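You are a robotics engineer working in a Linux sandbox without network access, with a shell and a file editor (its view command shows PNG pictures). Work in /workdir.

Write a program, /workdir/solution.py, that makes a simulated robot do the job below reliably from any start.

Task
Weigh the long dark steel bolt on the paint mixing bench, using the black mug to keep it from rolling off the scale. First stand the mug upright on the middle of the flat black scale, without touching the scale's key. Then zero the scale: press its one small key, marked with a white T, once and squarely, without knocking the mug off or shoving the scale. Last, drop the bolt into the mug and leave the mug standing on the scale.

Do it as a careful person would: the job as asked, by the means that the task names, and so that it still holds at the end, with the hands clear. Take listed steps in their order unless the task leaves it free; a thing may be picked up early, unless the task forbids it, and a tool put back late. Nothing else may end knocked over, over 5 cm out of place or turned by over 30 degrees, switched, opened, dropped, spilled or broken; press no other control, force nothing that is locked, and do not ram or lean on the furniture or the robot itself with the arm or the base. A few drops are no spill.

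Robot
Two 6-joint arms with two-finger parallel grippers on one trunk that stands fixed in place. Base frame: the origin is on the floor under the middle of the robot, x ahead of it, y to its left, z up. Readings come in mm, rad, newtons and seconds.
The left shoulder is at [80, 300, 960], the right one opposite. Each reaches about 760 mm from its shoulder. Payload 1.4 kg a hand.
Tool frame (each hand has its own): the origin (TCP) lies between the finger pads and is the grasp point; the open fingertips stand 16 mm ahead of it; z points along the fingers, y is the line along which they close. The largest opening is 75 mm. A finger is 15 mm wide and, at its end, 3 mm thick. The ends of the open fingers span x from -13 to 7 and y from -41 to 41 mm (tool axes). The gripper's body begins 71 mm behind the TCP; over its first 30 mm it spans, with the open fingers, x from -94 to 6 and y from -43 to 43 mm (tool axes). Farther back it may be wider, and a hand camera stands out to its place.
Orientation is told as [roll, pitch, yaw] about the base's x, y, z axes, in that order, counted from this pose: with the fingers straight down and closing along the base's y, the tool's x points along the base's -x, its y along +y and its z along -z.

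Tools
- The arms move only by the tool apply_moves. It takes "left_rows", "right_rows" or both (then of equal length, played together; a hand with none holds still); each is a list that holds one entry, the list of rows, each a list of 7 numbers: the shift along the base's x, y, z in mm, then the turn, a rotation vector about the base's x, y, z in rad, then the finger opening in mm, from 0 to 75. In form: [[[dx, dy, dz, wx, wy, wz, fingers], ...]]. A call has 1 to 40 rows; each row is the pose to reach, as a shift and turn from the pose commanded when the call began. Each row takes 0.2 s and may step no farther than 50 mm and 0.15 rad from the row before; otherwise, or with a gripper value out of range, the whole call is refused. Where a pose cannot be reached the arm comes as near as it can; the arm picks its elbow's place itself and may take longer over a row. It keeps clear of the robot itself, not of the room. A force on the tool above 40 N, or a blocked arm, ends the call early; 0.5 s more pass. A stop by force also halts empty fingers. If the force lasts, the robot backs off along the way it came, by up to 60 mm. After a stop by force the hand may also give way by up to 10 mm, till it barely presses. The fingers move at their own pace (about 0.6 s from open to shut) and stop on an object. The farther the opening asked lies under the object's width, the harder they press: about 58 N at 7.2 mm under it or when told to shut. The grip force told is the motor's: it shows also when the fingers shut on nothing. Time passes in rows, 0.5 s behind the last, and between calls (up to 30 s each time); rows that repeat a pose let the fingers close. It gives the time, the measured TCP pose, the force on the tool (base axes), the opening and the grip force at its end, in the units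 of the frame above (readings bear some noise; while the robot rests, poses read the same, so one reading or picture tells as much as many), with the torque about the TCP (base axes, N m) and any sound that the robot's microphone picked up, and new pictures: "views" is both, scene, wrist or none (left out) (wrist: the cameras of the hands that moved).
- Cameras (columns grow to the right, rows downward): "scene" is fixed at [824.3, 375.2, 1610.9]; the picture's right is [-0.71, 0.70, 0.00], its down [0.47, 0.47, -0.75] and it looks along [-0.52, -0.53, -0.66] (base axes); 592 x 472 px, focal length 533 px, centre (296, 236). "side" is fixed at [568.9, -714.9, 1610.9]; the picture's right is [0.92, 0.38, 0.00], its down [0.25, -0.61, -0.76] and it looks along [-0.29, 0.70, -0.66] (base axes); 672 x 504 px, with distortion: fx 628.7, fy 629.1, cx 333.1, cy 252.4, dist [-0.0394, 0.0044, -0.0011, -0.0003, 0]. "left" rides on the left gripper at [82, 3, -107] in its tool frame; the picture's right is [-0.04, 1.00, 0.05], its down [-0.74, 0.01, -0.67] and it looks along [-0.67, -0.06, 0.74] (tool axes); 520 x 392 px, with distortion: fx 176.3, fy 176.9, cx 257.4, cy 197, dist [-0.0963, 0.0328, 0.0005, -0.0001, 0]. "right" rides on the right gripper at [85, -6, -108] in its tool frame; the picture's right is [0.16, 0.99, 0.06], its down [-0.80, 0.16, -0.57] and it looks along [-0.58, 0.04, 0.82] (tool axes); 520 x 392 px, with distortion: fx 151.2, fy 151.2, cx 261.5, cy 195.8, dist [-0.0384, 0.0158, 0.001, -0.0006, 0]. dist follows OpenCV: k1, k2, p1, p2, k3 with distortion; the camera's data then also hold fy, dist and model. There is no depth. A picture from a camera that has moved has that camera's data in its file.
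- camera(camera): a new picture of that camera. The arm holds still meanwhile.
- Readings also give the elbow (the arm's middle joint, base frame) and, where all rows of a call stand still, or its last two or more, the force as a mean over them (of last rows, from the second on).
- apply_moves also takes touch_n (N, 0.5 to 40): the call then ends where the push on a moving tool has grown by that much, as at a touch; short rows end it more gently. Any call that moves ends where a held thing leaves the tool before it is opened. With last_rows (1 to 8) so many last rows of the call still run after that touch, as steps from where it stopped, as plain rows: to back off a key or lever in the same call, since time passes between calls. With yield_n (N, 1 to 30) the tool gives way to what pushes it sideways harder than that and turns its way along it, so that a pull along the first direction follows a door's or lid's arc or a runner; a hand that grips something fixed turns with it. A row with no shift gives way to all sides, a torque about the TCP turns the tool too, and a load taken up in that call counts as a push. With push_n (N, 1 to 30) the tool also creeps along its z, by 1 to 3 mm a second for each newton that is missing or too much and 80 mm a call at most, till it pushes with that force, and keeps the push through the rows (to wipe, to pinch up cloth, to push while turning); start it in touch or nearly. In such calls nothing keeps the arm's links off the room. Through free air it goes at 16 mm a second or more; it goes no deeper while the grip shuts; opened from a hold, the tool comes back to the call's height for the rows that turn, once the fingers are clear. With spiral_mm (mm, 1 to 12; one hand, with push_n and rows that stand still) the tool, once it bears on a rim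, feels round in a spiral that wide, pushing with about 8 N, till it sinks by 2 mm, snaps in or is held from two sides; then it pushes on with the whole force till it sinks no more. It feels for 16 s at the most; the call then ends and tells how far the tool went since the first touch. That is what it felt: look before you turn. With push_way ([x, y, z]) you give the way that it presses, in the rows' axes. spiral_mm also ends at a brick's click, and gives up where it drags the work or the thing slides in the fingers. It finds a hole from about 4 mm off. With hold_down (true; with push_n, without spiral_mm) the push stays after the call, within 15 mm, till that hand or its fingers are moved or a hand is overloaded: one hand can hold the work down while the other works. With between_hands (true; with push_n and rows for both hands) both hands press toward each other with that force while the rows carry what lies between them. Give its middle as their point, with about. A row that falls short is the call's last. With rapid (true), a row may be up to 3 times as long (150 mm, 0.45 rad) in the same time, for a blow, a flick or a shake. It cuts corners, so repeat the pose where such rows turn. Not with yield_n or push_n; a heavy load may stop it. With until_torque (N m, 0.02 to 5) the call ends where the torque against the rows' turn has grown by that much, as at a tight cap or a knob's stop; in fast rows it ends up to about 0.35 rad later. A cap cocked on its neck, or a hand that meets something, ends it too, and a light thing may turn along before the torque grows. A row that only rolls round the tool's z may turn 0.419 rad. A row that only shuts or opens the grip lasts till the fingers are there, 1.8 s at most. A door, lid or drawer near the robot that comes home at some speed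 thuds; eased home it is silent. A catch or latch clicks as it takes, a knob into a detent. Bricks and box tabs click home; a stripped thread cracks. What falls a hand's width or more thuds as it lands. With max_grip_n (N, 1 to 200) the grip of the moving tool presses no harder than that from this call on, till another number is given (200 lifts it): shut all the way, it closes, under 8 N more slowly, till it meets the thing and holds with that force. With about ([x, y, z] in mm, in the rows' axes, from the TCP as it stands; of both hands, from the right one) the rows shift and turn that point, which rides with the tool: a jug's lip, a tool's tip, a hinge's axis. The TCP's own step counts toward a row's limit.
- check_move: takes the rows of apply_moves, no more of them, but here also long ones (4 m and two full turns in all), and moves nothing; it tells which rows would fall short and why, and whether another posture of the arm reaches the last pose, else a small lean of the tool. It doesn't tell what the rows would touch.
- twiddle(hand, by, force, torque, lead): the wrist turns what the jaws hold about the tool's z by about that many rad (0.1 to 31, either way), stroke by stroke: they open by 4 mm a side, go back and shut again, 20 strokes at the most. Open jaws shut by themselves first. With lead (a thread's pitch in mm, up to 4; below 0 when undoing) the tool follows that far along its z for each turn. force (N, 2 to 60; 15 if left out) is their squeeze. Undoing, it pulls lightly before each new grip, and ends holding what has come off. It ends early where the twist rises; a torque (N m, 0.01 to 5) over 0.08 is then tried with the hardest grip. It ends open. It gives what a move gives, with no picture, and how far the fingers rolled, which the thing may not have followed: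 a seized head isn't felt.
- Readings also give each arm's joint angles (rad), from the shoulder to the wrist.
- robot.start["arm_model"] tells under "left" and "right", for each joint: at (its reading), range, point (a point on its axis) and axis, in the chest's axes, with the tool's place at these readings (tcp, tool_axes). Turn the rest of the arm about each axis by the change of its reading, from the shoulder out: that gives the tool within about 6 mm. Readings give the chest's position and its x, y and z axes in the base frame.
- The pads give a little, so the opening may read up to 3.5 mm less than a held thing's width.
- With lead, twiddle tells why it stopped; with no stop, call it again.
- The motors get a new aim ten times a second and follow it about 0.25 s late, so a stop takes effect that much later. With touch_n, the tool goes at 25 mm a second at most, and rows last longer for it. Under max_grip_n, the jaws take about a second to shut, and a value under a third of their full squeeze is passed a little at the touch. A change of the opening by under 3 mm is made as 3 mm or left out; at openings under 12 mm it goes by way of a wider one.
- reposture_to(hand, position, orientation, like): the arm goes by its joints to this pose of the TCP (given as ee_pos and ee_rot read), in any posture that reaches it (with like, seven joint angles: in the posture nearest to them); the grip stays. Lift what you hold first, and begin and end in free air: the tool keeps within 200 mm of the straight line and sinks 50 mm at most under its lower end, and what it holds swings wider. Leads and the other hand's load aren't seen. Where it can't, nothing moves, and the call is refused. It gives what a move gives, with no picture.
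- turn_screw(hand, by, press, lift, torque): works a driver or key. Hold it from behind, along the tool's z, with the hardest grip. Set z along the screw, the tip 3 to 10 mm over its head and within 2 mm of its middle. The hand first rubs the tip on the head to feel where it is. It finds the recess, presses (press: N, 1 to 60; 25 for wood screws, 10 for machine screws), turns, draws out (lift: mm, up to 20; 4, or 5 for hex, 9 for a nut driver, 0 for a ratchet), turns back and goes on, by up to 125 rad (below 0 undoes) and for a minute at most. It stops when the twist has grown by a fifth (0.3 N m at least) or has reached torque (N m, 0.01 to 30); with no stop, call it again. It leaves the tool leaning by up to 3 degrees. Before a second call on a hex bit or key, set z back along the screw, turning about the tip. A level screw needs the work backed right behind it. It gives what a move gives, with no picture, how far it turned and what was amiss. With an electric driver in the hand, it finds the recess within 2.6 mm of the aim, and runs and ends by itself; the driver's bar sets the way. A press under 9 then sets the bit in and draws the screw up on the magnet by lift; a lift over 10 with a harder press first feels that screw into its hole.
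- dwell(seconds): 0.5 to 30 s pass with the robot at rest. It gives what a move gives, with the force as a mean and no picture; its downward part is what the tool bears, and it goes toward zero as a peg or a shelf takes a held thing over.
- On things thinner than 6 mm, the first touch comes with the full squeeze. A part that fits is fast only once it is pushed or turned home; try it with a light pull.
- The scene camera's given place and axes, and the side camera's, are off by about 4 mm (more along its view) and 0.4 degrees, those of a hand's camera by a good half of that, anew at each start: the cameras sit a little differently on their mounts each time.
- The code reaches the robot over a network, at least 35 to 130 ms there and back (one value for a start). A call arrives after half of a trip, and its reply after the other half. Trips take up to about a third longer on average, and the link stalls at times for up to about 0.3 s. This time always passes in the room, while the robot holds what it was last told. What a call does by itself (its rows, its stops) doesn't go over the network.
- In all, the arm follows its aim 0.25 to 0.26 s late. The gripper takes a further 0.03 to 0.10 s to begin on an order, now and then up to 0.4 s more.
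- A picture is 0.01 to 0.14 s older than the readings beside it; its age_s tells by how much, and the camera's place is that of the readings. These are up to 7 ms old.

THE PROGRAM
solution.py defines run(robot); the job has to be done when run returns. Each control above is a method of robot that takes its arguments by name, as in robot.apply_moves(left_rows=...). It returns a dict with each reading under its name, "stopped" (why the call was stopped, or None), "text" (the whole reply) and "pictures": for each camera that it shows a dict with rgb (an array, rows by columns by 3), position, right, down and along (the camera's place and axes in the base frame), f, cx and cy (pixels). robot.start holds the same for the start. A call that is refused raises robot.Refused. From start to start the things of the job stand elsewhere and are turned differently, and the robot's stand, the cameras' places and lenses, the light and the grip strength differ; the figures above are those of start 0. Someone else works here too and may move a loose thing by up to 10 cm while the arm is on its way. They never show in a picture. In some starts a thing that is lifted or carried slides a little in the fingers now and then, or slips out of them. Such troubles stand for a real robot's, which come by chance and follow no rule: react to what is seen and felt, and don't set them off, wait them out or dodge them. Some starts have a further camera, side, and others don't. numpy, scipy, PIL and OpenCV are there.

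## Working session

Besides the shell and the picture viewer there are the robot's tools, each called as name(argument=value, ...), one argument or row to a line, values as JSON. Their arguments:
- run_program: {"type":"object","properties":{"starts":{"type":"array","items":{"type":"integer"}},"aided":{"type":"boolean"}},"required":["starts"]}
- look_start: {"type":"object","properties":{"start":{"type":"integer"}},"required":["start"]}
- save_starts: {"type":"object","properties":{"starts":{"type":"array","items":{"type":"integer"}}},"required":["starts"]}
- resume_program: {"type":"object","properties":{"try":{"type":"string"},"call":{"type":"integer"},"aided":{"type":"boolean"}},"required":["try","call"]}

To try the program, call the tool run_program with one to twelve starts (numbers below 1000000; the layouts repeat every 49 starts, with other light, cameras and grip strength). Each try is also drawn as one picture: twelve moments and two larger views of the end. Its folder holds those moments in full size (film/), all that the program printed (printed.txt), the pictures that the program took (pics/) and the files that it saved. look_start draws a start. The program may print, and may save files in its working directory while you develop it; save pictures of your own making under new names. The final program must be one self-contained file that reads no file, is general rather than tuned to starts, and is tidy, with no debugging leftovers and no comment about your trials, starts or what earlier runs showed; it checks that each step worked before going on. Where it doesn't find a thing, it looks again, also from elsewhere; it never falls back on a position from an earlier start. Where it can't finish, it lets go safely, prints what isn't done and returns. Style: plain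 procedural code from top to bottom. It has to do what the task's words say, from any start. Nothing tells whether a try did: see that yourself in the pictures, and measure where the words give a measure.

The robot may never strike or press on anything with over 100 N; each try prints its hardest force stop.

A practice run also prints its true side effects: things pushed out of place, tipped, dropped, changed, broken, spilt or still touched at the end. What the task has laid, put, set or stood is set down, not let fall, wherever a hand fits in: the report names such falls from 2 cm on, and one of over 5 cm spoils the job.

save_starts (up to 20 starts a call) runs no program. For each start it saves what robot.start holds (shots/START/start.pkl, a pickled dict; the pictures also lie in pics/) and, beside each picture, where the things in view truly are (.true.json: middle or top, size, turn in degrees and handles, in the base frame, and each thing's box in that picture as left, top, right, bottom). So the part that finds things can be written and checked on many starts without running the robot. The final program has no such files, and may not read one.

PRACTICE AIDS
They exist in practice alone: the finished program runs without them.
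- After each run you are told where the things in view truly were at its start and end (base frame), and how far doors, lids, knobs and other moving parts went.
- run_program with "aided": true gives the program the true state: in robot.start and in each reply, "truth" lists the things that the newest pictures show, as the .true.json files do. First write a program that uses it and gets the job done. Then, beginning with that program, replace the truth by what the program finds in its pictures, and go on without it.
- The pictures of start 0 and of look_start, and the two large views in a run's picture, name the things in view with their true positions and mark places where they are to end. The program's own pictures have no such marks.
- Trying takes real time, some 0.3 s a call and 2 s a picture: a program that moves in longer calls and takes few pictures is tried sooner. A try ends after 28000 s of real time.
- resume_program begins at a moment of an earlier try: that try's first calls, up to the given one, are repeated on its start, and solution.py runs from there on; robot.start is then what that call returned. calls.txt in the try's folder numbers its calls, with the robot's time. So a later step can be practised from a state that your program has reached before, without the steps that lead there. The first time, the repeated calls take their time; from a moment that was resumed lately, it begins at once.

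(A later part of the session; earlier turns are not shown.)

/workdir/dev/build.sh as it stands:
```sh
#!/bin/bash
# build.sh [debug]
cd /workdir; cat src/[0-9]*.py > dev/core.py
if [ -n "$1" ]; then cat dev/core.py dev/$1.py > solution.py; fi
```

```bash
cd /workdir && dev/build.sh && grep -v '#D$' dev/core.py > solution.py && wc solution.py && awk 'length>120' solution.py && python -c "import solution" && (python -m pyflakes solution.py || true) && ls
```

```text
 1437  8720 68549 solution.py
dev
pics
runs
shots
solution.py
src
start0
view
python3.13: No module named pyflakes
```

```bash
cd /workdir && sed -n 1,420p solution.py
```

```text
"""Weigh a bolt: stand the mug on the scale, press the tare key, put the bolt into the mug.

Things are found by matching their outlines to the pictures. The fixed cameras give rough places;
each hand measures its own tilt against the level scale and then aims with its own camera.
Lengths are in mm and angles in rad. A pose is a pair (position, rotation matrix).
"""
import contextlib
import itertools
from types import SimpleNamespace

import cv2
import numpy as np
from scipy.ndimage import gaussian_filter1d, map_coordinates, maximum_filter
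from scipy.optimize import least_squares
from scipy.spatial.transform import Rotation

DEG = np.pi / 180
X, Y, Z = np.eye(3)
SIDES = {"left": 1, "right": -1}

# The robot, in base or tool axes.
FINGERS_DOWN = np.diag([-1.0, 1.0, -1.0])
ARM_BASE = np.array([60.0, 300.0, 960.0])
SHOULDER_OFFSET, UPPER_ARM, FOREARM, WRIST_LINK = 20.0, 264.0, 252.3, 74.0
WRIST = np.array([-44.0, 0.0, -166.4])
FINGERTIP = np.array([-1.0, 0.0, 16.0])
FINGER_Z, FINGER_REAR = (-56, -45, -30, 0, 16), 6.0
FINGER_FRONT, FINGER_THICKNESS = (-94, -80, -52, -22, -8), (24, 21, 16, 6.5, 3)

# The part of the bench that is searched, the height at which the search begins,
# and how far at most the bench reaches from the scale's middle toward the robot.
BENCH_X, BENCH_Y, BENCH_Z, BENCH_FRONT = (290.0, 800.0), (-560.0, 490.0), 880.0, 195.0

# The scale: origin in the middle of its top, x from the display toward the far edge.
SCALE_HALF, SCALE_CORNER, SCALE_HEIGHT = (110.0, 85.0), 20.0, 18.0
DISPLAY, DISPLAY_HALF = np.array([-87.0, 0.0, 0.3]), (12.6, 31.0)
KEY = np.array([-86.0, -55.0, 3.0])
PAN = np.array([13.0, 0.0, 0.0])

# The mug: origin in the middle of its rim, z upward, x toward the handle.
MUG_RADIUS, MUG_WALL, MUG_HEIGHT, HANDLE_REACH = 39.0, 4.0, 95.0, 77.0

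# The bolt: origin in its middle, z toward the head.
BOLT_HALF, SHANK_RADIUS, HEAD_RADIUS, HEAD_LENGTH = 32.5, 6.0, 10.2, 8.0
BOLT_REST_HEIGHT, BOLT_REST_SLOPE = 8.3, 5 * DEG

# The red spray gun cups: radius at several heights.
CUP_PROFILE = ((38.0, 12.0), (38.0, 45.0), (38.0, 78.0), (24.0, 96.0), (11.0, 115.0))

# How high the hands travel above the bench, and the carried mug above the scale.
TRAVEL_HEIGHT, MUG_CLEARANCE = 185.0, 21.0

# How far a thing may seem to have moved only because the hand looks at it in another posture.
POSTURE_ERROR = 42.0

# How far outward an idle arm is swung.
PARKING = 42 * DEG

# Finger openings.
MUG_OPENING, BOLT_OPENING, RELEASE_OPENING = 38.0, 36.0, 23.0


class Trouble(Exception):
    """A step could not be done."""


# ---------------------------------------------------------------- geometry

def unit(v):
    return v / (np.linalg.norm(v, axis=-1, keepdims=True) + 1e-12)


def turn(vector):
    return Rotation.from_rotvec(vector).as_matrix()


def turn_vector(rotation):
    return Rotation.from_matrix(rotation).as_rotvec()


def heading(v):
    return np.arctan2(v[..., 1], v[..., 0])


def bearing(angle):
    return np.stack([np.cos(angle), np.sin(angle), np.zeros_like(angle)], -1)


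def wrapped(angle):
    return (angle + np.pi) % (2 * np.pi) - np.pi


def level_distance(a, b):
    return np.linalg.norm((a - b)[..., :2], axis=-1)


def alike(a, b, distance, angle):
    return level_distance(a[0], b[0]) < distance and np.linalg.norm(turn_vector(a[1] @ b[1].T)) < angle


def to_world(pose, points):
    return pose[0] + points @ pose[1].T


def to_local(pose, points):
    return (points - pose[0]) @ pose[1]


def box(xs, ys, zs):
    return np.array(list(itertools.product(xs, ys, zs)), float)


def lying_bolt(yaw, slope=BOLT_REST_SLOPE):
    """Rotation of a resting bolt with its head toward yaw."""
    return turn(yaw * Z) @ turn((np.pi / 2 - slope) * Y)


def beyond_edge(scale, points):
    """How far points lie outside the scale's outline, seen from above."""
    return (np.abs(to_local(scale, points)[..., :2]) - SCALE_HALF).max(-1)


# ---------------------------------------------------------------- the robot's body

def arm_base(hand):
    return ARM_BASE * [1, SIDES[hand], 1]


def read_pose(reading, hand):
    rotation = Rotation.from_euler("xyz", reading[hand + "_ee_rot"]).as_matrix() @ FINGERS_DOWN
    return np.array(reading[hand + "_ee_pos"], float), rotation


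def finger_section(z):
    """Corners of a finger's cross-section at a tool z, with its inner face at y = 0."""
    front, thickness = (np.interp(z, FINGER_Z, profile) for profile in (FINGER_FRONT, FINGER_THICKNESS))
    return box((front, FINGER_REAR), (0, thickness), (z,))


def hand_parts(opening):
    """Convex pieces of the gripper in tool axes: slices of the fingers, the rail and the motor."""
    levels = np.linspace(FINGER_Z[0], FINGER_Z[-1], 19)
    parts = [(np.vstack([finger_section(a), finger_section(b)]) + opening / 2 * Y) * [1, side, 1]
             for a, b in zip(levels, levels[1:]) for side in (1, -1)]
    return parts + [box((-95, -44, 7), (-46, 0, 46), (-56, -88)), box((-75, -13), (-31, 0, 31), (-88, -120, -150))]


def camera_parts():
    return [box((10, 45, 80), (-8, 8), (-128, -110)), box((70, 110), (-22, 0, 22), (-138, -100))]


def hand_points(opening):
    return np.unique(np.vstack(hand_parts(opening) + camera_parts()), axis=0)


def arm_parts(reading, hand):
    """Convex pieces of a whole arm in the base frame."""
    pose = read_pose(reading, hand)
    local = hand_parts(reading[hand + "_gripper_width"]) + camera_parts()
    wrist, elbow = to_world(pose, WRIST), np.array(reading[hand + "_elbow"], float)
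    outward = bearing(heading(wrist - arm_base(hand)))
    across = np.cross(Z, outward)
    link = unit(pose[1][:, 2] - (pose[1][:, 2] @ across) * across)
    joints = [arm_base(hand) - 60 * Z, arm_base(hand) + SHOULDER_OFFSET * outward, elbow,
              wrist - WRIST_LINK * link, wrist, wrist + 55 * np.cross(link, across)]
    ball = 44 * unit(box((-1, 0, 1), (-1, 0, 1), (-1, 0, 1)))
    hump = elbow + 55 * np.cross(unit(joints[3] - elbow), across)
    links = list(zip(joints, joints[1:])) + [(elbow, hump, joints[3])]
    return [to_world(pose, part) for part in local] + [np.vstack([end + ball for end in ends]) for ends in links]


def reach_margin(hand, wrist, rotation):
    """How far poses of the wrist lie inside the arm's reach and joint ranges, in mm (2 mm to a degree)."""
    wrist = wrist - arm_base(hand)
    outward = bearing(heading(wrist))
    across = np.cross(Z, outward)
    along = rotation[..., 2]
    sideways = (along * across).sum(-1)
    link = unit(along - sideways[..., None] * across)
    span = wrist - WRIST_LINK * link - SHOULDER_OFFSET * outward
    length = np.linalg.norm(span, axis=-1)
    corner = np.arccos(np.clip((length ** 2 + FOREARM ** 2 - UPPER_ARM ** 2) / (2 * length * FOREARM), -1, 1))
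    forearm_slope = np.arctan2(span[..., 2], (span * outward).sum(-1)) - corner
    bend = wrapped(forearm_slope - np.arctan2(link[..., 2], (link * outward).sum(-1))) / DEG
    unrolled = np.cross(across, link)
    roll = np.arccos(np.clip((unrolled * rotation[..., 0]).sum(-1), -1, 1)) / DEG
    swing = np.abs(np.arcsin(np.clip(sideways, -1, 1))) / DEG
    angles = np.minimum.reduce([101.5 - bend, bend + 73, 117 - roll, 80 - swing])
    return np.minimum.reduce([UPPER_ARM + FOREARM - length, length - 200, 2 * angles])


# ---------------------------------------------------------------- pictures

def project(view, points):
    """Pixels of points in the base frame; points behind the camera land far outside the picture."""
    local = (points - view["eye"]) @ view["axes"]
    depth = np.maximum(local[..., 2], 1.0)
    x, y = local[..., 0] / depth, local[..., 1] / depth
    k1, k2, p1, p2, k3 = view["dist"]
    r2 = x * x + y * y
    near = r2 < 8
    r2 = np.minimum(r2, 8)
    gain = np.maximum(1 + r2 * (k1 + r2 * (k2 + r2 * k3)), 0.6)
    u = x * gain + near * (2 * p1 * x * y + p2 * (r2 + 2 * x * x))
    v = y * gain + near * (p1 * (r2 + 2 * y * y) + 2 * p2 * x * y)
    return np.stack([u, v], -1) * view["focal"] + view["centre"]


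def sample(image, pixels):
    return map_coordinates(image, [pixels[..., 1], pixels[..., 0]], order=1, cval=np.nan)


def shade(view, points):
    """Logarithm of the brightness at points in the base frame, NaN where they are hidden."""
    return np.log(sample(view["grey"], project(view, points)))


def without(view, parts, border=2):
    """The view with everything blanked that convex parts cover."""
    mask = np.zeros(view["grey"].shape, np.uint8)
    for part in parts:
        ahead = part[(part - view["eye"]) @ view["axes"][:, 2] > 5]
        if len(ahead) > 2:
            pixels = np.clip(project(view, ahead), -5000, 5000)
            cv2.fillConvexPoly(mask, cv2.convexHull(np.round(pixels).astype(np.int32)), 1)
    mask = cv2.dilate(mask, np.ones((2 * border + 1,) * 2, np.uint8))
    return dict(view, grey=np.where(mask, np.nan, view["grey"]))


def make_view(reading, camera, shift=np.zeros(3), tilt=np.eye(3)):
    """A picture with the robot blanked out; shift and tilt (about the wrist) correct the camera's place."""
    picture = reading["pictures"][camera]
    rgb = np.asarray(picture["rgb"], np.float32)
    view = {"name": camera, "rgb": rgb, "grey": cv2.GaussianBlur(rgb.mean(2), (0, 0), 0.6) + 12,
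            "eye": np.array(picture["position"], float),
            "axes": np.array([picture["right"], picture["down"], picture["along"]], float).T,
            "focal": np.array([picture["f"], picture.get("fy", picture["f"])]),
            "centre": np.array([picture["cx"], picture["cy"]]) - 0.5,
            "dist": picture.get("dist", np.zeros(5))}
    for hand in SIDES:
        if hand != camera:
            view = without(view, arm_parts(reading, hand), 5)
    if camera in SIDES:
        pose = read_pose(reading, camera)
        view = without(view, [to_world(pose, part) for part in hand_parts(reading[camera + "_gripper_width"])], 3)
        wrist, fix = to_world(pose, WRIST), pose[1] @ tilt @ pose[1].T
        view.update(eye=wrist + fix @ (view["eye"] - wrist), axes=fix @ view["axes"])
    return dict(view, eye=view["eye"] + shift)


# ---------------------------------------------------------------- outlines
# An outline is an array with one row for each sample of an edge: its point, its direction,
# a direction toward the brighter side, and its weight. It depends on where the eye is.

def edge_rows(points, tangents, brighter, weight):
    rows = np.empty((len(points), 10))
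    rows[:, 0:3], rows[:, 3:6], rows[:, 6:9], rows[:, 9] = points, tangents, brighter, weight
    return rows


def rounded_rectangle(half, corner, count):
    """Points round a level rectangle, and their outward directions."""
    points, outward = [], []
    for sign, t in itertools.product((1, -1), np.linspace(-0.85, 0.85, count)):
        points += [[sign * half[0], t * (half[1] - corner / 2), 0], [t * (half[0] - corner / 2), sign * half[1], 0]]
        outward += [sign * X, sign * Y]
    for direction in bearing(np.arange(15, 360, 30) * DEG) if corner else ():
        points.append(np.sign(direction) * [half[0] - corner, half[1] - corner, 0] + corner * direction)
        outward.append(direction)
    return np.array(points), np.array(outward)


def scale_outline(eye):
    rim, outward = rounded_rectangle(SCALE_HALF, SCALE_CORNER, 14)
    facing = ((eye - rim) * outward).sum(1) > 0
    rim[:, 2] = np.where(facing, 1 - SCALE_HEIGHT, -0.5)
    glass, away = rounded_rectangle(DISPLAY_HALF, 0, 8)
    return np.vstack([edge_rows(rim, np.cross(Z, outward), outward, np.where(facing, 0.4, 1.0)),
                      edge_rows(glass + DISPLAY, np.cross(Z, away), -away, 1.5)])


def cylinder_sides(eye, radius, heights, weight=1.0):
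    spread = np.arccos(min(radius / max(np.hypot(eye[0], eye[1]), 1e-6), 1.0))
    return np.vstack([edge_rows(radius * outward + np.outer(heights, Z), Z, outward, weight)
                      for outward in bearing(heading(eye) + np.array([spread, -spread]))])


def cylinder_arc(eye, radius, height, near, brighter, count, weight=1.0):
    """The near or far arc of a circle round z; brighter is (outward, upward)."""
    spread = np.arccos(min(radius / max(np.hypot(eye[0], eye[1]), 1e-6), 1.0))
    steps = np.linspace(-0.85, 0.85, count)
    outward = bearing(heading(eye) + (spread * steps if near else np.pi + (np.pi - spread) * steps))
    return edge_rows(radius * outward + height * Z, np.cross(Z, outward),
                     brighter[0] * outward + brighter[1] * Z, weight)


def mug_outline(eye):
    rows = [cylinder_sides(eye, MUG_RADIUS, np.linspace(10 - MUG_HEIGHT, -8, 14)),
            cylinder_arc(eye, MUG_RADIUS, -2.0, True, (0, 1), 20, 1.8),
            cylinder_arc(eye, MUG_RADIUS - 1, 1.5 - MUG_HEIGHT, True, (0, -1), 12, 0.5)]
    if eye[2] > 10:
        rows.append(cylinder_arc(eye, MUG_RADIUS - 0.7, -0.5, False, (0, -1), 16, 0.8))
    return np.vstack(rows)


def bolt_outline(eye):
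    neck = BOLT_HALF - HEAD_LENGTH
    hidden = np.clip(9 * (eye[2] - neck) / np.hypot(eye[0], eye[1]), 0, 25)
    return np.vstack([cylinder_sides(eye, SHANK_RADIUS, np.linspace(3 - BOLT_HALF, neck - 3 - hidden, 12)),
                      cylinder_sides(eye, HEAD_RADIUS, np.linspace(neck + 2, BOLT_HALF - 2, 3)),
                      cylinder_arc(eye, HEAD_RADIUS - 0.5, BOLT_HALF, eye[2] < BOLT_HALF, (0, 1), 8),
                      cylinder_arc(eye, SHANK_RADIUS - 0.5, -BOLT_HALF, eye[2] > -BOLT_HALF, (0, -1), 5)])


def scale_parts(scale):
    return [to_world(scale, box((-1, 1), (-1, 1), (0, -1)) * [*SCALE_HALF, SCALE_HEIGHT])]


def cylinder_points(radius, heights):
    return np.vstack([radius * bearing(np.arange(12) * 30 * DEG) + height * Z for height in heights])


def mug_parts(mug):
    return [to_world(mug, cylinder_points(MUG_RADIUS + 3, (2, -MUG_HEIGHT))),
            to_world(mug, box((MUG_RADIUS, HANDLE_REACH), (-14, 14), (-6, -84)))]


def bolt_parts():
    return [cylinder_points(SHANK_RADIUS, np.linspace(-BOLT_HALF, BOLT_HALF, 9)),
            cylinder_points(HEAD_RADIUS, (BOLT_HALF - HEAD_LENGTH, BOLT_HALF))]


def find_edges(view, outline, pose, reach):
    """Match the outline's visible samples to the strongest fitting edge within reach pixels."""
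    rows = outline(to_local(pose, view["eye"]))
    points = to_world(pose, rows[:, :3])
    pixels = project(view, points)
    tangents = project(view, points + 0.3 * rows[:, 3:6] @ pose[1].T) - pixels
    brighter = project(view, points + 0.3 * rows[:, 6:9] @ pose[1].T) - pixels
    normals = unit(tangents[:, ::-1] * [-1, 1])
    normals *= np.sign((normals * brighter).sum(1, keepdims=True))
    offsets = np.arange(-reach - 0.75, reach + 0.8, 0.25)
    profile = sample(view["grey"], pixels[:, None] + offsets[:, None] * normals[:, None])
    rise = profile[:, 6:] - profile[:, :-6]
    seen = np.isfinite(rise[:, rise.shape[1] // 2])
    rise = np.nan_to_num(rise) * (1 - 0.3 * (offsets[3:-3] / max(reach, 4)) ** 2)
    best = rise.argmax(1)
    level = profile[np.arange(len(best)), best + 3]
    found = (rise.max(1) > 2.5 + 0.03 * level) & (best > 0) & (best < rise.shape[1] - 1)
    matches = {"points": rows[:, :3], "weight": rows[:, 9], "normals": normals, "found": found,
               "targets": pixels + offsets[best + 3, None] * normals, "miss": offsets[best + 3]}
    return {key: value[seen] for key, value in matches.items()}, rows[:, 9].sum()


def support(view, outline, pose):
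    """Share of the visible outline that lies on fitting edges, and the share that is visible."""
    tolerance = max(1.2, 1.2 * view["focal"][0] / np.linalg.norm(pose[0] - view["eye"]))
    edges, total = find_edges(view, outline, pose, tolerance + 2)
    visible = edges["weight"].sum()
    good = edges["weight"][edges["found"] & (np.abs(edges["miss"]) <= tolerance)].sum()
    return good / max(visible, 0.4 * total), visible / total


def fit_outline(view, outline, start, spread, reaches=(5, 3, 2), prior=None, axes=np.eye(3)):
    """Refine a pose. spread tells how far it may lie from prior, along and about the given axes."""
    prior = prior or start
    spread = np.array(spread, float)

    def posed(state):
        change = state * spread
        return prior[0] + axes @ change[:3], turn(axes @ change[3:]) @ prior[1]

    def misfit(state, edges, softness):
        pixels = project(view, to_world(posed(state), edges["points"]))
        miss = ((pixels - edges["targets"]) * edges["normals"]).sum(1) / softness
        return np.r_[np.sign(miss) * np.sqrt(np.log1p(miss ** 2)) * edges["weight"] * edges["found"], state]

    state = np.r_[(start[0] - prior[0]) @ axes, turn_vector(start[1] @ prior[1].T) @ axes] / spread
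    for reach in reaches:
        edges, _ = find_edges(view, outline, posed(state), reach)
        if edges["found"].sum() < 8:
            break
        state = least_squares(misfit, state + 1e-3, args=(edges, max(0.7, reach / 3)), method="lm", max_nfev=120).x
    return posed(state)


# ---------------------------------------------------------------- searching the bench

def bench_grid(height, step, near=None, radius=0.0):
    xs, ys = (BENCH_X, BENCH_Y) if near is None else [(c - radius, c + radius) for c in near[:2]]
    x, y = np.meshgrid(np.arange(*xs, step), np.arange(*ys, step), indexing="ij")
    return np.stack([x, y, np.full_like(x, height)], -1)


def correlate(image, kernel):
    return cv2.filter2D(image.astype(np.float32), -1, kernel.astype(np.float32), borderType=cv2.BORDER_CONSTANT)


def peaks(score, count, apart):
    places = np.argwhere((score == maximum_filter(score, apart)) & (score > 1e-3))
    return sorted(map(tuple, places), key=lambda place: -score[place])[:count]


def mean_seen(values):
    """Mean over the last axis in which hidden samples count as zero, unless they are few."""
    return np.nansum(values, -1) / np.maximum(np.isfinite(values).sum(-1), 0.5 * values.shape[-1])


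def is_colourless(view, points):
    pixels = project(view, points)
    colour = np.nansum([sample(view["rgb"][..., k], pixels) + 12 for k in range(3)], 1) + 1e-6
    colour /= np.median(view["rgb"][::8, ::8], (0, 1)) + 12
    return colour.max() < 1.35 * colour.min()


def best_of(fits, least):
    """The pose with the best rating among (rating, pose) pairs, or None if none rates high enough."""
    rating, pose = max(fits, key=lambda fit: fit[0], default=(0, None))
    return pose if rating >= least else None
```

```bash
cd /workdir && sed -n 420,900p solution.py
```

```text
def rate_scale(view, pose, was):
    """A scale has to fit its outline and to show a bright display; far from where it was, to be mostly in view."""
    fit, visible = support(view, scale_outline, pose)
    plausible = visible > 0.72 or (was is not None and alike(pose, was, 120, 20 * DEG))
    glass, away = rounded_rectangle(DISPLAY_HALF, 0, 4)
    contrast = (shade(view, to_world(pose, DISPLAY + glass - 3 * away))
                - shade(view, to_world(pose, DISPLAY + glass + 5 * away)))
    return fit * (plausible and mean_seen(np.clip(contrast, -0.2, 0.2)) > 0.13)


def search_scale(view, was=None):
    """The pose of a scale whose display is on the robot's side."""
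    step = 4.0
    grid = bench_grid(BENCH_Z + SCALE_HEIGHT, step)
    slope = np.nan_to_num(np.gradient(cv2.GaussianBlur(shade(view, grid), (0, 0), 0.7)))
    slope /= np.linalg.norm(slope, axis=0) + 0.05
    rotations, rows, scores = turn(np.outer(np.arange(-60, 61, 4) * DEG, Z)), scale_outline(Z), []
    for rotation in rotations:
        cells = np.round(rows[:, :3] @ rotation.T / step).astype(int)[:, :2]
        half = np.abs(cells).max()
        kernel = np.zeros((2 * half + 1, 2 * half + 1, 3))
        np.add.at(kernel, tuple((cells + half).T), rows[:, 6:9] @ rotation.T * rows[:, 9:])
        scores.append(correlate(slope[0], kernel[..., 0]) + correlate(slope[1], kernel[..., 1]))
    best = np.argmax(scores, 0)
    if view["name"] in SIDES:
        spread, reaches = (30, 30, 20, 0.1, 0.1, 0.2), (14, 10, 8, 6, 4, 3, 2)
    else:
        spread, reaches = (20, 20, 0.1, 1e-3, 1e-3, 0.2), (5, 3, 2)
    poses = [fit_outline(view, scale_outline, (grid[place], rotations[best[place]]), spread, reaches)
             for place in peaks(np.max(scores, 0), 3, 13)]
    return best_of([(rate_scale(view, pose, was), pose) for pose in poses], 0.66)


def rate_mug(view, pose, rim_contrast=0.42):
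    """A mug has to fit its outline and to show a bright rim on a black body."""
    eye = to_local(pose, view["eye"])
    front = bearing(heading(eye) + np.linspace(-0.9, 0.9, 11))
    rim = shade(view, to_world(pose, (MUG_RADIUS - MUG_WALL / 2) * front))
    body = to_world(pose, MUG_RADIUS * front - np.clip(np.linalg.norm(eye) / 16, 10, 22) * Z)
    plausible = is_colourless(view, body) and mean_seen(np.clip(rim - shade(view, body), -0.6, 0.6)) > rim_contrast
    return support(view, mug_outline, pose)[0] * plausible


def search_mug(view, foot):
    """The pose of an upright mug whose foot is at about that height."""
    step = 2.0
    grid = bench_grid(foot + MUG_HEIGHT, step)
    level = shade(view, grid)
    ridge = cv2.morphologyEx(np.nan_to_num(level, nan=10.0), cv2.MORPH_TOPHAT, np.ones((9, 9), np.uint8))
    ridge = np.where(np.isfinite(level), np.minimum(ridge, 0.35), 0)
    off_rim = np.abs(np.hypot(*np.mgrid[-26:27, -26:27]) * step - (MUG_RADIUS - MUG_WALL / 2))
    ring, beside = off_rim < 2.5, (off_rim > 7) & (off_rim < 12)
    score = correlate(ridge, ring / ring.sum() - 0.7 * beside / beside.sum())
    if view["name"] in SIDES:
        spread, reaches = (20, 20, 6, 0.015, 0.015, 1e-4), (10, 6, 4, 2)
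    else:
        spread, reaches = (20, 20, 0.1, 1e-3, 1e-3, 1e-4), (4, 3, 2)
    poses = [fit_outline(view, mug_outline, (grid[place], np.eye(3)), spread, reaches)
             for place in peaks(score, 8, 9)]
    return best_of([(rate_mug(view, pose), pose) for pose in poses], 0.52)


def handle_evidence(view, pose):
    """For directions round the mug, 5 degrees apart: how much the picture shows a handle there."""
    outward = bearing(np.arange(72) * 5 * DEG)[:, None]
    arc = np.linspace(-65, 65, 9)[:, None] * DEG
    eye = to_local(pose, view["eye"])

    def shades(swell, shift=0.0):
        points = (outward * (MUG_RADIUS + (33 + swell) * np.cos(arc)) + shift * np.cross(Z, outward)
                  + Z * ((30 + swell) * np.sin(arc) - 44))
        ray = unit(points - eye)
        along = eye + ray[..., None, :] * (np.linalg.norm(eye) + np.arange(-120, 200, 6))[:, None]
        on_body = (np.hypot(along[..., 0], along[..., 1]) < MUG_RADIUS + 1) & (np.abs(along[..., 2] + 47) < 49)
        return np.where(on_body.any(-1), np.nan, shade(view, to_world(pose, points)))

    handle = shades(0)
    contrast = np.fmax(np.fmin(shades(11), shades(-11)), np.fmin(shades(0, 14), shades(0, -14))) - handle
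    return np.nansum(np.clip(contrast, 0, 0.3) - 0.1, 1)


def steel_view(view, grid, before=None):
    """The picture as a map from above, dark where something small stands out from what it lies on.

    What it lies on is taken from an earlier picture of the same camera, if one is given.
    """
    step = grid[1, 0, 0] - grid[0, 0, 0]
    pixels = project(view, grid).astype(np.float32)
    seen = np.isfinite(sample(view["grey"], pixels))
    rgb, ground = (cv2.remap(source["rgb"], pixels, None, cv2.INTER_LINEAR, borderMode=cv2.BORDER_REPLICATE)
                   for source in (view, before or view))
    if before is None:
        ground = cv2.medianBlur(np.round(rgb).astype(np.uint8), 2 * int(32 / step) + 1)
    change = np.log((rgb + 12) / (ground + 12.0)).astype(np.float32)
    darker = -change.mean(2)
    bluer = cv2.GaussianBlur(change[..., 2] - change[..., 0], (0, 0), 1.3 / step)
    steel = np.abs(darker) / 0.45 + np.minimum(bluer / 0.1, 1.0) * (ground.mean(2) > 0.65 * np.median(ground))
    strongest = cv2.dilate(cv2.GaussianBlur(steel * seen, (0, 0), 3 / step), np.ones((15, 15), np.uint8))
    steel = np.clip(2 * steel / np.maximum(strongest, 1.0) - 0.5, 0, 1)
    steel = cv2.GaussianBlur(cv2.morphologyEx(steel, cv2.MORPH_CLOSE, np.ones((3, 3), np.uint8)), (0, 0), 0.7)
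    slope = np.linalg.norm(np.gradient(cv2.GaussianBlur(np.log(rgb.mean(2) + 12), (0, 0), 2 / step), step), axis=0)
    _, labels, stats, _ = cv2.connectedComponentsWithStats(((slope < 0.02) & seen).astype(np.uint8), connectivity=4)
    return {"name": view["name"], "grey": np.where(seen, 100 - 80 * steel, np.nan), "darker": darker, "slope": slope,
            "plain": labels * (stats[labels, cv2.CC_STAT_AREA] * step ** 2 > 8000),
            "eye": view["eye"], "axes": np.array([Y, X, -Z]).T,
            "focal": np.full(2, (view["eye"][2] - grid[0, 0, 2]) / step),
            "centre": (view["eye"] - grid[0, 0])[[1, 0]] / step, "dist": np.zeros(5)}


def rate_bolt(view, pose):
    """How well the bolt's silhouette matches the map; it has to be dark and crisp, on one plain surface."""
    mask = np.zeros(view["grey"].shape, np.uint8)
    for part in bolt_parts():
        pixels = np.clip(project(view, to_world(pose, part)), -2000, 2000)
        cv2.fillConvexPoly(mask, cv2.convexHull(np.round(16 * pixels).astype(np.int32)), 1, cv2.LINE_8, 4)
    away, seen = cv2.distanceTransform(1 - mask, cv2.DIST_L2, 3), np.isfinite(view["grey"])
    close, around = seen & (away < 8), seen & (away > 7) & (away < 14)
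    if (mask * seen).sum() < max(0.75 * mask.sum(), 200) or around.sum() < 300 or np.ptp(view["grey"][close]) < 40:
        return 0.0
    plain = np.bincount(view["plain"][around], minlength=2)[1:].max() / around.sum()
    darker = np.percentile(view["darker"][mask > 0], 65)
    crisp = np.percentile(view["slope"][seen & (away < 2)], 70)
    return -np.corrcoef(mask[close], view["grey"][close])[0, 1] * min(plain / 0.7, darker / 0.15, crisp / 0.03, 1.0)


def search_bolt(view, near, radius):
    """The pose of a bolt that lies on the bench, within radius of near if that is given."""
    step = 1.5
    grid = bench_grid(BENCH_Z + BOLT_REST_HEIGHT, step, near, radius + 3 * BOLT_HALF)
    view = steel_view(view, grid)
    steel = np.nan_to_num((100 - view["grey"]) / 80, nan=0.3)
    clutter = np.maximum(steel, 0.6 * (view["plain"] == 0))
    yaws, scores = np.arange(0, 180, 10) * DEG, []
    for yaw in yaws:
        along, across = np.abs(np.tensordot(turn(-yaw * Z)[:2, :2], np.mgrid[-40:41, -40:41] * step, 1))
        bar = (along < BOLT_HALF + 3) & (across < SHANK_RADIUS + 1)
        sides = (along < BOLT_HALF) & (across > 17) & (across < 28)
        ends = (along > BOLT_HALF + 12) & (along < BOLT_HALF + 25) & (across < 10)
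        scores.append(correlate(steel, bar / bar.sum())
                      - 0.7 * correlate(clutter, sides / sides.sum() + ends / ends.sum()))
    best = np.argmax(scores, 0)
    poses = [fit_outline(view, bolt_outline, (grid[place], lying_bolt(yaws[best[place]] + flip)),
                         (10, 10, 0.1, 1e-3, 1e-3, 0.3), (6, 4, 2))
             for place in peaks(np.max(scores, 0), 4, 17) for flip in (0, np.pi)]
    return best_of([(rate_bolt(view, pose), pose) for pose in poses], 0.72)


def search_changes(views, before, scale):
    """The pose of a bolt, each end resting on the bench or the scale, that explains how pictures have changed."""
    def resting(points, height):
        return points + (height + SCALE_HEIGHT * (beyond_edge(scale, points) < 0))[..., None] * Z

    def changed(points):
        return mean_seen(np.concatenate([100 - sample(view["grey"], project(view, points)) for view in maps], -1)) / 80

    maps = [steel_view(new, bench_grid(BENCH_Z + BOLT_REST_HEIGHT, 1.5), old) for new, old in zip(views, before)]
    grid = bench_grid(BENCH_Z, 2.0).reshape(-1, 1, 3)
    spots = grid[np.argsort(-changed(resting(grid, BOLT_REST_HEIGHT) + box((-8, 0, 8), (-8, 0, 8), (0,))))[:900]]
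    yaws = np.arange(0, 360, 8) * DEG
    heads, tips = resting(spots + 28 * bearing(yaws), HEAD_RADIUS), resting(spots - 28 * bearing(yaws), SHANK_RADIUS)
    middles, along = (heads + tips) / 2, unit(heads - tips)
    axes = np.stack([along, np.cross(Z, along), 0 * along], -2)
    inside = np.vstack([box(range(-28, 29, 7), (-3, 3), (0,)), box((28,), (-8, 8), (0,))])
    outside = np.vstack([box(range(-28, 15, 7), (-15, 15), (0,)), box((-42, 42), (-5, 0, 5), (0,))])
    score = changed(middles[..., None, :] + inside @ axes) - changed(middles[..., None, :] + outside @ axes)
    best = np.unravel_index(score.argmax(), score.shape)
    return best_of([(score[best], (middles[best], lying_bolt(yaws[best[1]], np.arcsin(along[best][2]))))], 0.5)


def spray_cups(views):
    """The tall red cups that stand near the work, as columns (x, y, radius, top)."""
    grid = bench_grid(BENCH_Z, 5.0, np.array([550.0, 100.0]), 520)[..., None, :]
    body = np.vstack([cylinder_points(radius - 5, (height - 5,))[::2] for radius, height in CUP_PROFILE])
    inside, outside = [], []
    for view in views:
        colour = cv2.blur(view["rgb"] + 12, (3, 3)) / (np.median(view["rgb"][::8, ::8], (0, 1)) + 12)
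        red = (colour[..., 0] > 1.2 * colour[..., 1]).astype(np.uint8)
        red = cv2.morphologyEx(red, cv2.MORPH_CLOSE, np.ones((7, 7))) + 0 * view["grey"]
        toward = bearing(heading(view["eye"] - grid))
        around = [side * (radius + 7) * np.cross(Z, toward) + height * Z
                  for radius, height in CUP_PROFILE for side in (1, -1)]
        around += [45 * toward, 85 * Z - 45 * toward]
        inside.append(sample(red, project(view, grid + body)))
        outside.append(sample(red, project(view, grid + np.concatenate(around, -2))))
    inside, outside = np.concatenate(inside, -1), np.concatenate(outside, -1)
    score = cv2.GaussianBlur(np.nansum(inside - 0.6, -1) - 0.7 * np.nansum(outside, -1), (0, 0), 1.0)
    return np.reshape([[*grid[place][0, :2], radius, BENCH_Z + height]
                       for place in peaks(score - 0.7, 3, 25) for radius, height in CUP_PROFILE], (-1, 4))


def search_key(view, near):
    """The middle of the key's white mark, close to where it is expected, or None."""
    spots = box(np.arange(-14, 14.1, 0.5), np.arange(-14, 14.1, 0.5), (0,))
    spots = spots[np.linalg.norm(spots, axis=1) < 14]
    for radius in (14, 9):
        points = near + spots * radius / 14
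        level = np.nan_to_num(np.exp(shade(view, points)))
        if not level.max() > 1.2 * np.median(level) > 0:
            return None
        near = np.average(points, 0, np.maximum(level - (level.max() + np.median(level)) / 2, 0))
    return near


def display_digits(view, scale):
    """How many digits stand before the "g" on the display, or None if it cannot be read."""
    across = np.arange(-26.0, 26.1)
    glass = box(np.arange(-4, 7), -across, (0,)).reshape(-1, len(across), 3)
    ink = gaussian_filter1d(-shade(view, to_world(scale, DISPLAY + glass)).mean(0), 1.5)
    if not np.ptp(ink) > 0.04:
        return None
    layouts = {digits: (np.abs(across) < half) & (np.abs(across - space) > 4)
               for digits, half, space in ((1, 15, -1), (2, 21, 5), (3, 25, 10.5))}
    return best_of([(np.corrcoef(ink, layout)[0, 1], digits) for digits, layout in layouts.items()], 0.5)


# ---------------------------------------------------------------- moving and looking
# Poses are kept in a frame in which all cameras and both hands agree on the scale's place.

def hand_rotation(yaw, pitch, lean=0.0):
    """Fingers down, pitched forward, leaned about the forward direction, and turned to face yaw."""
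    angles = np.stack(np.broadcast_arrays(yaw, lean, -np.asarray(pitch)), -1)
    return Rotation.from_euler("ZXY", angles).as_matrix() @ FINGERS_DOWN


def tool_pose(job, hand):
    pose = read_pose(job.reading, hand)
    rotation = pose[1] @ job.tilt[hand]
    return to_world(pose, WRIST) + job.shift[hand] - rotation @ WRIST, rotation


def margin(job, hand, position, rotation):
    as_read = rotation @ job.tilt[hand].T
    return reach_margin(hand, position + rotation @ WRIST - job.shift[hand], as_read)


def azimuth(hand, position):
    return heading(position - arm_base(hand))


def width(job, hand):
    return job.reading[hand + "_gripper_width"]


def heard_click(job):
    return "click" in str(job.reading.get("heard"))


def send(job, hand, shifts, turns=np.zeros(3), **options):
    """Play rows of shifts and turns; tells why the call stopped early, or None."""
    rows = np.empty((len(shifts), 7))
    rows[:, :3], rows[:, 3:6], rows[:, 6] = shifts, turns, job.opening[hand]
    job.reading = job.robot.apply_moves(**{hand + "_rows": [rows.tolist()]}, **options)
    return job.reading["stopped"]


def set_fingers(job, hand, opening, **options):
    job.opening[hand] = opening
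    send(job, hand, np.zeros((3, 3)), **options)


def move_by(job, hand, shift, speed=60.0, **options):
    count = int(np.clip(np.ceil(np.linalg.norm(shift) / (0.2 * speed)), 1, 40))
    return send(job, hand, np.outer(np.arange(1, count + 1) / count, shift), **options)


def move_to(job, hand, pose, speed=150.0, keep_level=False, **options):
    """Swing round the arm's base to a pose, pitching forward on the way where the reach asks for it."""
    start, base = tool_pose(job, hand), arm_base(hand)
    sweep = wrapped(azimuth(hand, pose[0]) - azimuth(hand, start[0]))
    back = turn(-sweep * Z)
    travel, twist = back @ (pose[0] - base) - (start[0] - base), turn_vector(back @ pose[1] @ start[1].T)
    effort = max(np.linalg.norm(pose[0] - start[0]), 350 * (np.linalg.norm(twist) + abs(sweep)))
    count = int(np.ceil(1.5 * effort / (0.2 * speed))) + 1
    share = (1 - np.cos(np.linspace(0, np.pi, count + 1)))[:, None] / 2
    swing = turn(share * sweep * Z)
    positions = base + np.einsum("nij,nj->ni", swing, start[0] - base + share * travel)
    rotations = swing @ turn(share * twist) @ start[1]
    if not keep_level:
        axes = np.cross(bearing(azimuth(hand, positions)), Z) * np.sin(np.pi * share)
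        paths = [turn(extra * DEG * axes) @ rotations for extra in range(0, min(3 * count, 40), 3)]
        rotations = max(paths, key=lambda path: min(np.floor(margin(job, hand, positions, path).min()), 6))
    if count > 40:
        half = count // 2
        return (move_to(job, hand, (positions[half], rotations[half]), speed, keep_level, **options)
                or move_to(job, hand, pose, speed, keep_level, **options))
    return send(job, hand, positions[1:] - start[0], turn_vector(rotations[1:] @ start[1].T), **options)


def arrive(job, hand, pose, tolerance=12.0, speed=150.0):
    """Move through free air and make up for the arm's lag; a hand that meets something draws back."""
    for _ in range(3):
        stopped = move_to(job, hand, pose, speed) or ""
        if "left the tool" in stopped or "out of reach" in job.reading["text"]:
            continue
        gap = pose[0] - tool_pose(job, hand)[0]
        if stopped or np.linalg.norm(gap) > 45:
            move_by(job, hand, 30 * Z if stopped else 30 * Z - gap)
            raise Trouble(f"something is in the {hand} hand's way")
        if np.linalg.norm(gap) < tolerance:
            return


def lower(job, hand, goal, beyond=0.0, step=2.5):
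    """Sink in small steps to the goal, or at most beyond it; tells "there", "touch" or "click".

    The joints' friction hides light touches from the force reading, so a touch is taken to be
    where the soft arm stops following its command.
    """
    heights = [tool_pose(job, hand)[0][2]]
    for _ in range(60):
        gap = goal - tool_pose(job, hand)[0]
        if gap[2] > beyond - 1.5:
            return "there"
        started = heights[0] - heights[-1] > 2.0
        if len(heights) > (3 if started else 6) and heights[-4] - heights[-1] < 0.6 * step:
            return "touch"
        moving = len(heights) < 2 or heights[-2] - heights[-1] > 0.5 * step
        sideways = np.clip(0.5 * gap[:2], -2, 2) * moving
        send(job, hand, np.array([[*sideways, -(np.clip(-gap[2] / 3, step, 8) if moving else step)]]))
        if heard_click(job):
            return "click"
        heights.append(tool_pose(job, hand)[0][2])
    return "touch"


def lift(job, hand, height, speed=60.0):
    """Rise by a height, making up for the way that the soft arm has been pressed or loaded."""
    goal = tool_pose(job, hand)[0][2] + height
    for _ in range(3):
        gap = goal - tool_pose(job, hand)[0][2]
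        if gap < 4 or move_by(job, hand, gap * Z, speed):
            break


def easy_pose(job, hand, position, pitch=15 * DEG):
    """The pose at a position that faces away from the arm's base and is pitched no more than needed."""
    rotations = hand_rotation(azimuth(hand, position), np.arange(pitch, 80 * DEG, 2 * DEG))
    return position, rotations[np.argmax(np.minimum(margin(job, hand, position, rotations), 15))]


def go_over(job, hand, pose):
    """Go to a pose by way of the free air above everything on the bench."""
    for end in (tool_pose(job, hand), pose):
        if end[0][2] < BENCH_Z + TRAVEL_HEIGHT - 20:
            arrive(job, hand, raised(job, hand, end), 30)
    arrive(job, hand, pose)


def raised(job, hand, pose):
    """The pose in the free air straight above another, pitched away from the arm's base as far as the reach asks."""
    position = np.r_[pose[0][:2], BENCH_Z + TRAVEL_HEIGHT]
    rotations = turn(np.outer(np.arange(0, 60, 2) * DEG, np.cross(bearing(azimuth(hand, position)), Z))) @ pose[1]
    return position, rotations[np.argmax(np.minimum(margin(job, hand, position, rotations), 12))]


def park(job, hand, outward=PARKING):
    if job.parked.get(hand) != outward:
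        position = arm_base(hand) + 260 * bearing(np.float64(SIDES[hand] * outward))
        go_over(job, hand, easy_pose(job, hand, np.r_[position[:2], BENCH_Z + TRAVEL_HEIGHT]))
        job.parked[hand] = outward


def park_both(job, outward=PARKING):
    for hand in sorted(SIDES, key=lambda hand: hand in job.parked):
        park(job, hand, outward)


def travel(job, hand, pose):
    """Take a hand out over the bench, with the other one out of its way."""
    park(job, "left" if hand == "right" else "right")
    job.parked.pop(hand, None)
    go_over(job, hand, pose)


def travel_above(job, hand, pose):
    travel(job, hand, raised(job, hand, pose))


def look(job, camera):
    reply = job.robot.camera(camera=camera)
    job.reading = {**job.reading, **reply}
    return make_view(job.reading, camera, job.shift[camera], job.tilt.get(camera))


def lookout(job, hand, target, back=130.0):
    """Bring the hand's camera over a place on the bench and take a picture."""
    outward = bearing(azimuth(hand, target))
    radius = np.clip(level_distance(target, arm_base(hand)) - back, 240, 480)
    position = np.r_[(arm_base(hand) + radius * outward)[:2], BENCH_Z + TRAVEL_HEIGHT]
    travel(job, hand, easy_pose(job, hand, position))
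    return look(job, hand)


# ---------------------------------------------------------------- choosing poses

def reach_cost(job, hand, positions, rotations, headroom):
    """Grows where a pose, or the one headroom above it, nears the end of the arm's reach."""
    room = np.minimum(*(margin(job, hand, positions + up * Z, rotations) for up in (0, headroom)))
    return 0.3 * np.maximum(25 - room, 0) + 20 * np.maximum(8 - room, 0)


def clash_cost(positions, rotations, opening, obstacles):
    """Grows where the hand, at a pose or on its way down to it, nears columns (x, y, radius, top)."""
    points = positions[:, None] + np.einsum("nij,pj->npi", rotations, hand_points(opening))
    gap = np.full(points.shape[:2], np.inf)
    for x, y, radius, top in obstacles:
        beside = np.hypot(points[..., 0] - x, points[..., 1] - y) - radius
        gap = np.minimum(gap, np.maximum(beside, points[..., 2] - top))
    return 0.15 * np.maximum(25 - gap.min(1), 0) ** 2


def mug_columns(mug):
    return np.array([[*mug[0][:2], MUG_RADIUS, mug[0][2]],
                     [*to_world(mug, (HANDLE_REACH - 18) * X)[:2], 18, mug[0][2] - 5]])


def mug_viewpoint(job, hand, position, rotation):
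    """A pose drawn back, within reach, till the near side of the mug lies well inside the hand's picture."""
    view, back = make_view(job.robot.start, hand), -bearing(heading(rotation[:, 2]))
    positions = position + np.outer(range(0, 101, 5), back)
    near_side = (job.mug[0] + MUG_RADIUS * back - 10 * Z - positions) @ rotation
    pixels = project(view, to_world(read_pose(job.robot.start, hand), near_side))
    inside = np.minimum(pixels, view["grey"].shape[::-1] - pixels).min(1)
    room = margin(job, hand, positions, rotation[None])
    return positions[np.argmax(np.minimum(inside, 35) + 10 * np.minimum(room, 6))], rotation


def rim_grasp(rim, yaw, pitch, side):
    """The tool pose that holds the wall on the left (1) or right (-1) of a mug, the fingers' width centred on it."""
    depth = np.interp(pitch, [35 * DEG, 65 * DEG], [32, 22])
    sin, cos = np.sin(pitch), np.cos(pitch)
    tip_width = FINGER_REAR - FINGER_FRONT[-1]
    taper = np.arctan2(FINGER_FRONT[-1] - FINGER_FRONT[-3], FINGER_Z[-1] - FINGER_Z[-3])
    tip = FINGERTIP[2] * sin - FINGER_REAR * cos
    rear = tip - depth * np.tan(pitch)
    front = tip + tip_width * cos + (depth - tip_width * sin) * np.tan(taper - pitch)
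    to_rim = [(rear + front) / 2, -side * (MUG_RADIUS - MUG_WALL), depth - FINGER_REAR * sin - FINGERTIP[2] * cos]
    return rim - turn(np.multiply.outer(yaw, Z)) @ to_rim, hand_rotation(yaw, pitch)


def angle_to_handle(mug, yaw, side):
    return np.abs(wrapped(yaw + side * 100 * DEG - heading(mug[1][:, 0])))


def plan_mug(job, hand, mug, goal):
    """One pitch and side that serve at both ends of the carry, with a yaw for each end."""
    offsets = np.arange(-45, 46, 5) * DEG
    plans = []
    for pitch, side in itertools.product(np.arange(26, 72, 2) * DEG, (1, -1)):
        take, put = (azimuth(hand, rim) + offsets for rim in (mug[0], goal))
        take_cost = (reach_cost(job, hand, *rim_grasp(mug[0], take, pitch, side), 50) + 15 * offsets ** 2
                     + 0.02 * np.maximum(100 - angle_to_handle(mug, take, side) / DEG, 0) ** 2)
        put_cost = reach_cost(job, hand, *rim_grasp(goal, put, pitch, side), 35) + 15 * offsets ** 2
        plans.append(SimpleNamespace(cost=pitch / DEG - side + take_cost.min() + put_cost.min(), pitch=pitch, side=side,
                                     take_yaw=take[take_cost.argmin()], put_yaw=put[put_cost.argmin()]))
    return min(plans, key=lambda plan: plan.cost)


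def plan_press(job, hand):
    """The cost of the most upright rotation that reaches the key and keeps clear of the mug, and that rotation."""
    key, mug = to_world(job.scale, KEY), job.mug
    offset, pitch, lean = (box(range(-90, 91, 10), range(0, 50, 3), range(-12, 13, 6)) * DEG).T
    rotations = hand_rotation(azimuth(hand, key) + offset, pitch, lean)
    positions = key - rotations @ FINGERTIP
    hides_display = azimuth(hand, key) + offset > heading(job.scale[1][:, 0]) + 60 * DEG
    cost = (reach_cost(job, hand, positions, rotations, 45) + clash_cost(positions, rotations, 0, mug_columns(mug))
            + (pitch + 1.5 * np.abs(lean)) / DEG + 4 * offset ** 2 + 5 * hides_display)
    return cost.min(), rotations[cost.argmin()]


def bolt_grasp(bolt, flip, pitch, lean, along, up=0.0):
    """The tool pose whose fingertips stand up from the ground, on both sides of a point along the bolt."""
    yaw = heading(bolt[1][:, 2]) + flip
    rotation, down = hand_rotation(yaw, pitch, lean), hand_rotation(yaw, 0 * pitch, lean)[..., 2]
    position = bolt[0] + np.multiply.outer(along, bolt[1][:, 2]) - rotation @ FINGERTIP
    corners = box((FINGER_FRONT[-1], FINGER_REAR), (-8, 8), (FINGERTIP[2],))
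    above = position[..., 2] + (rotation[..., 2, :] @ corners.T).min(-1) - (bolt[0][2] - BOLT_REST_HEIGHT)
    return position - ((above - up) / down[..., 2])[..., None] * down, rotation
```

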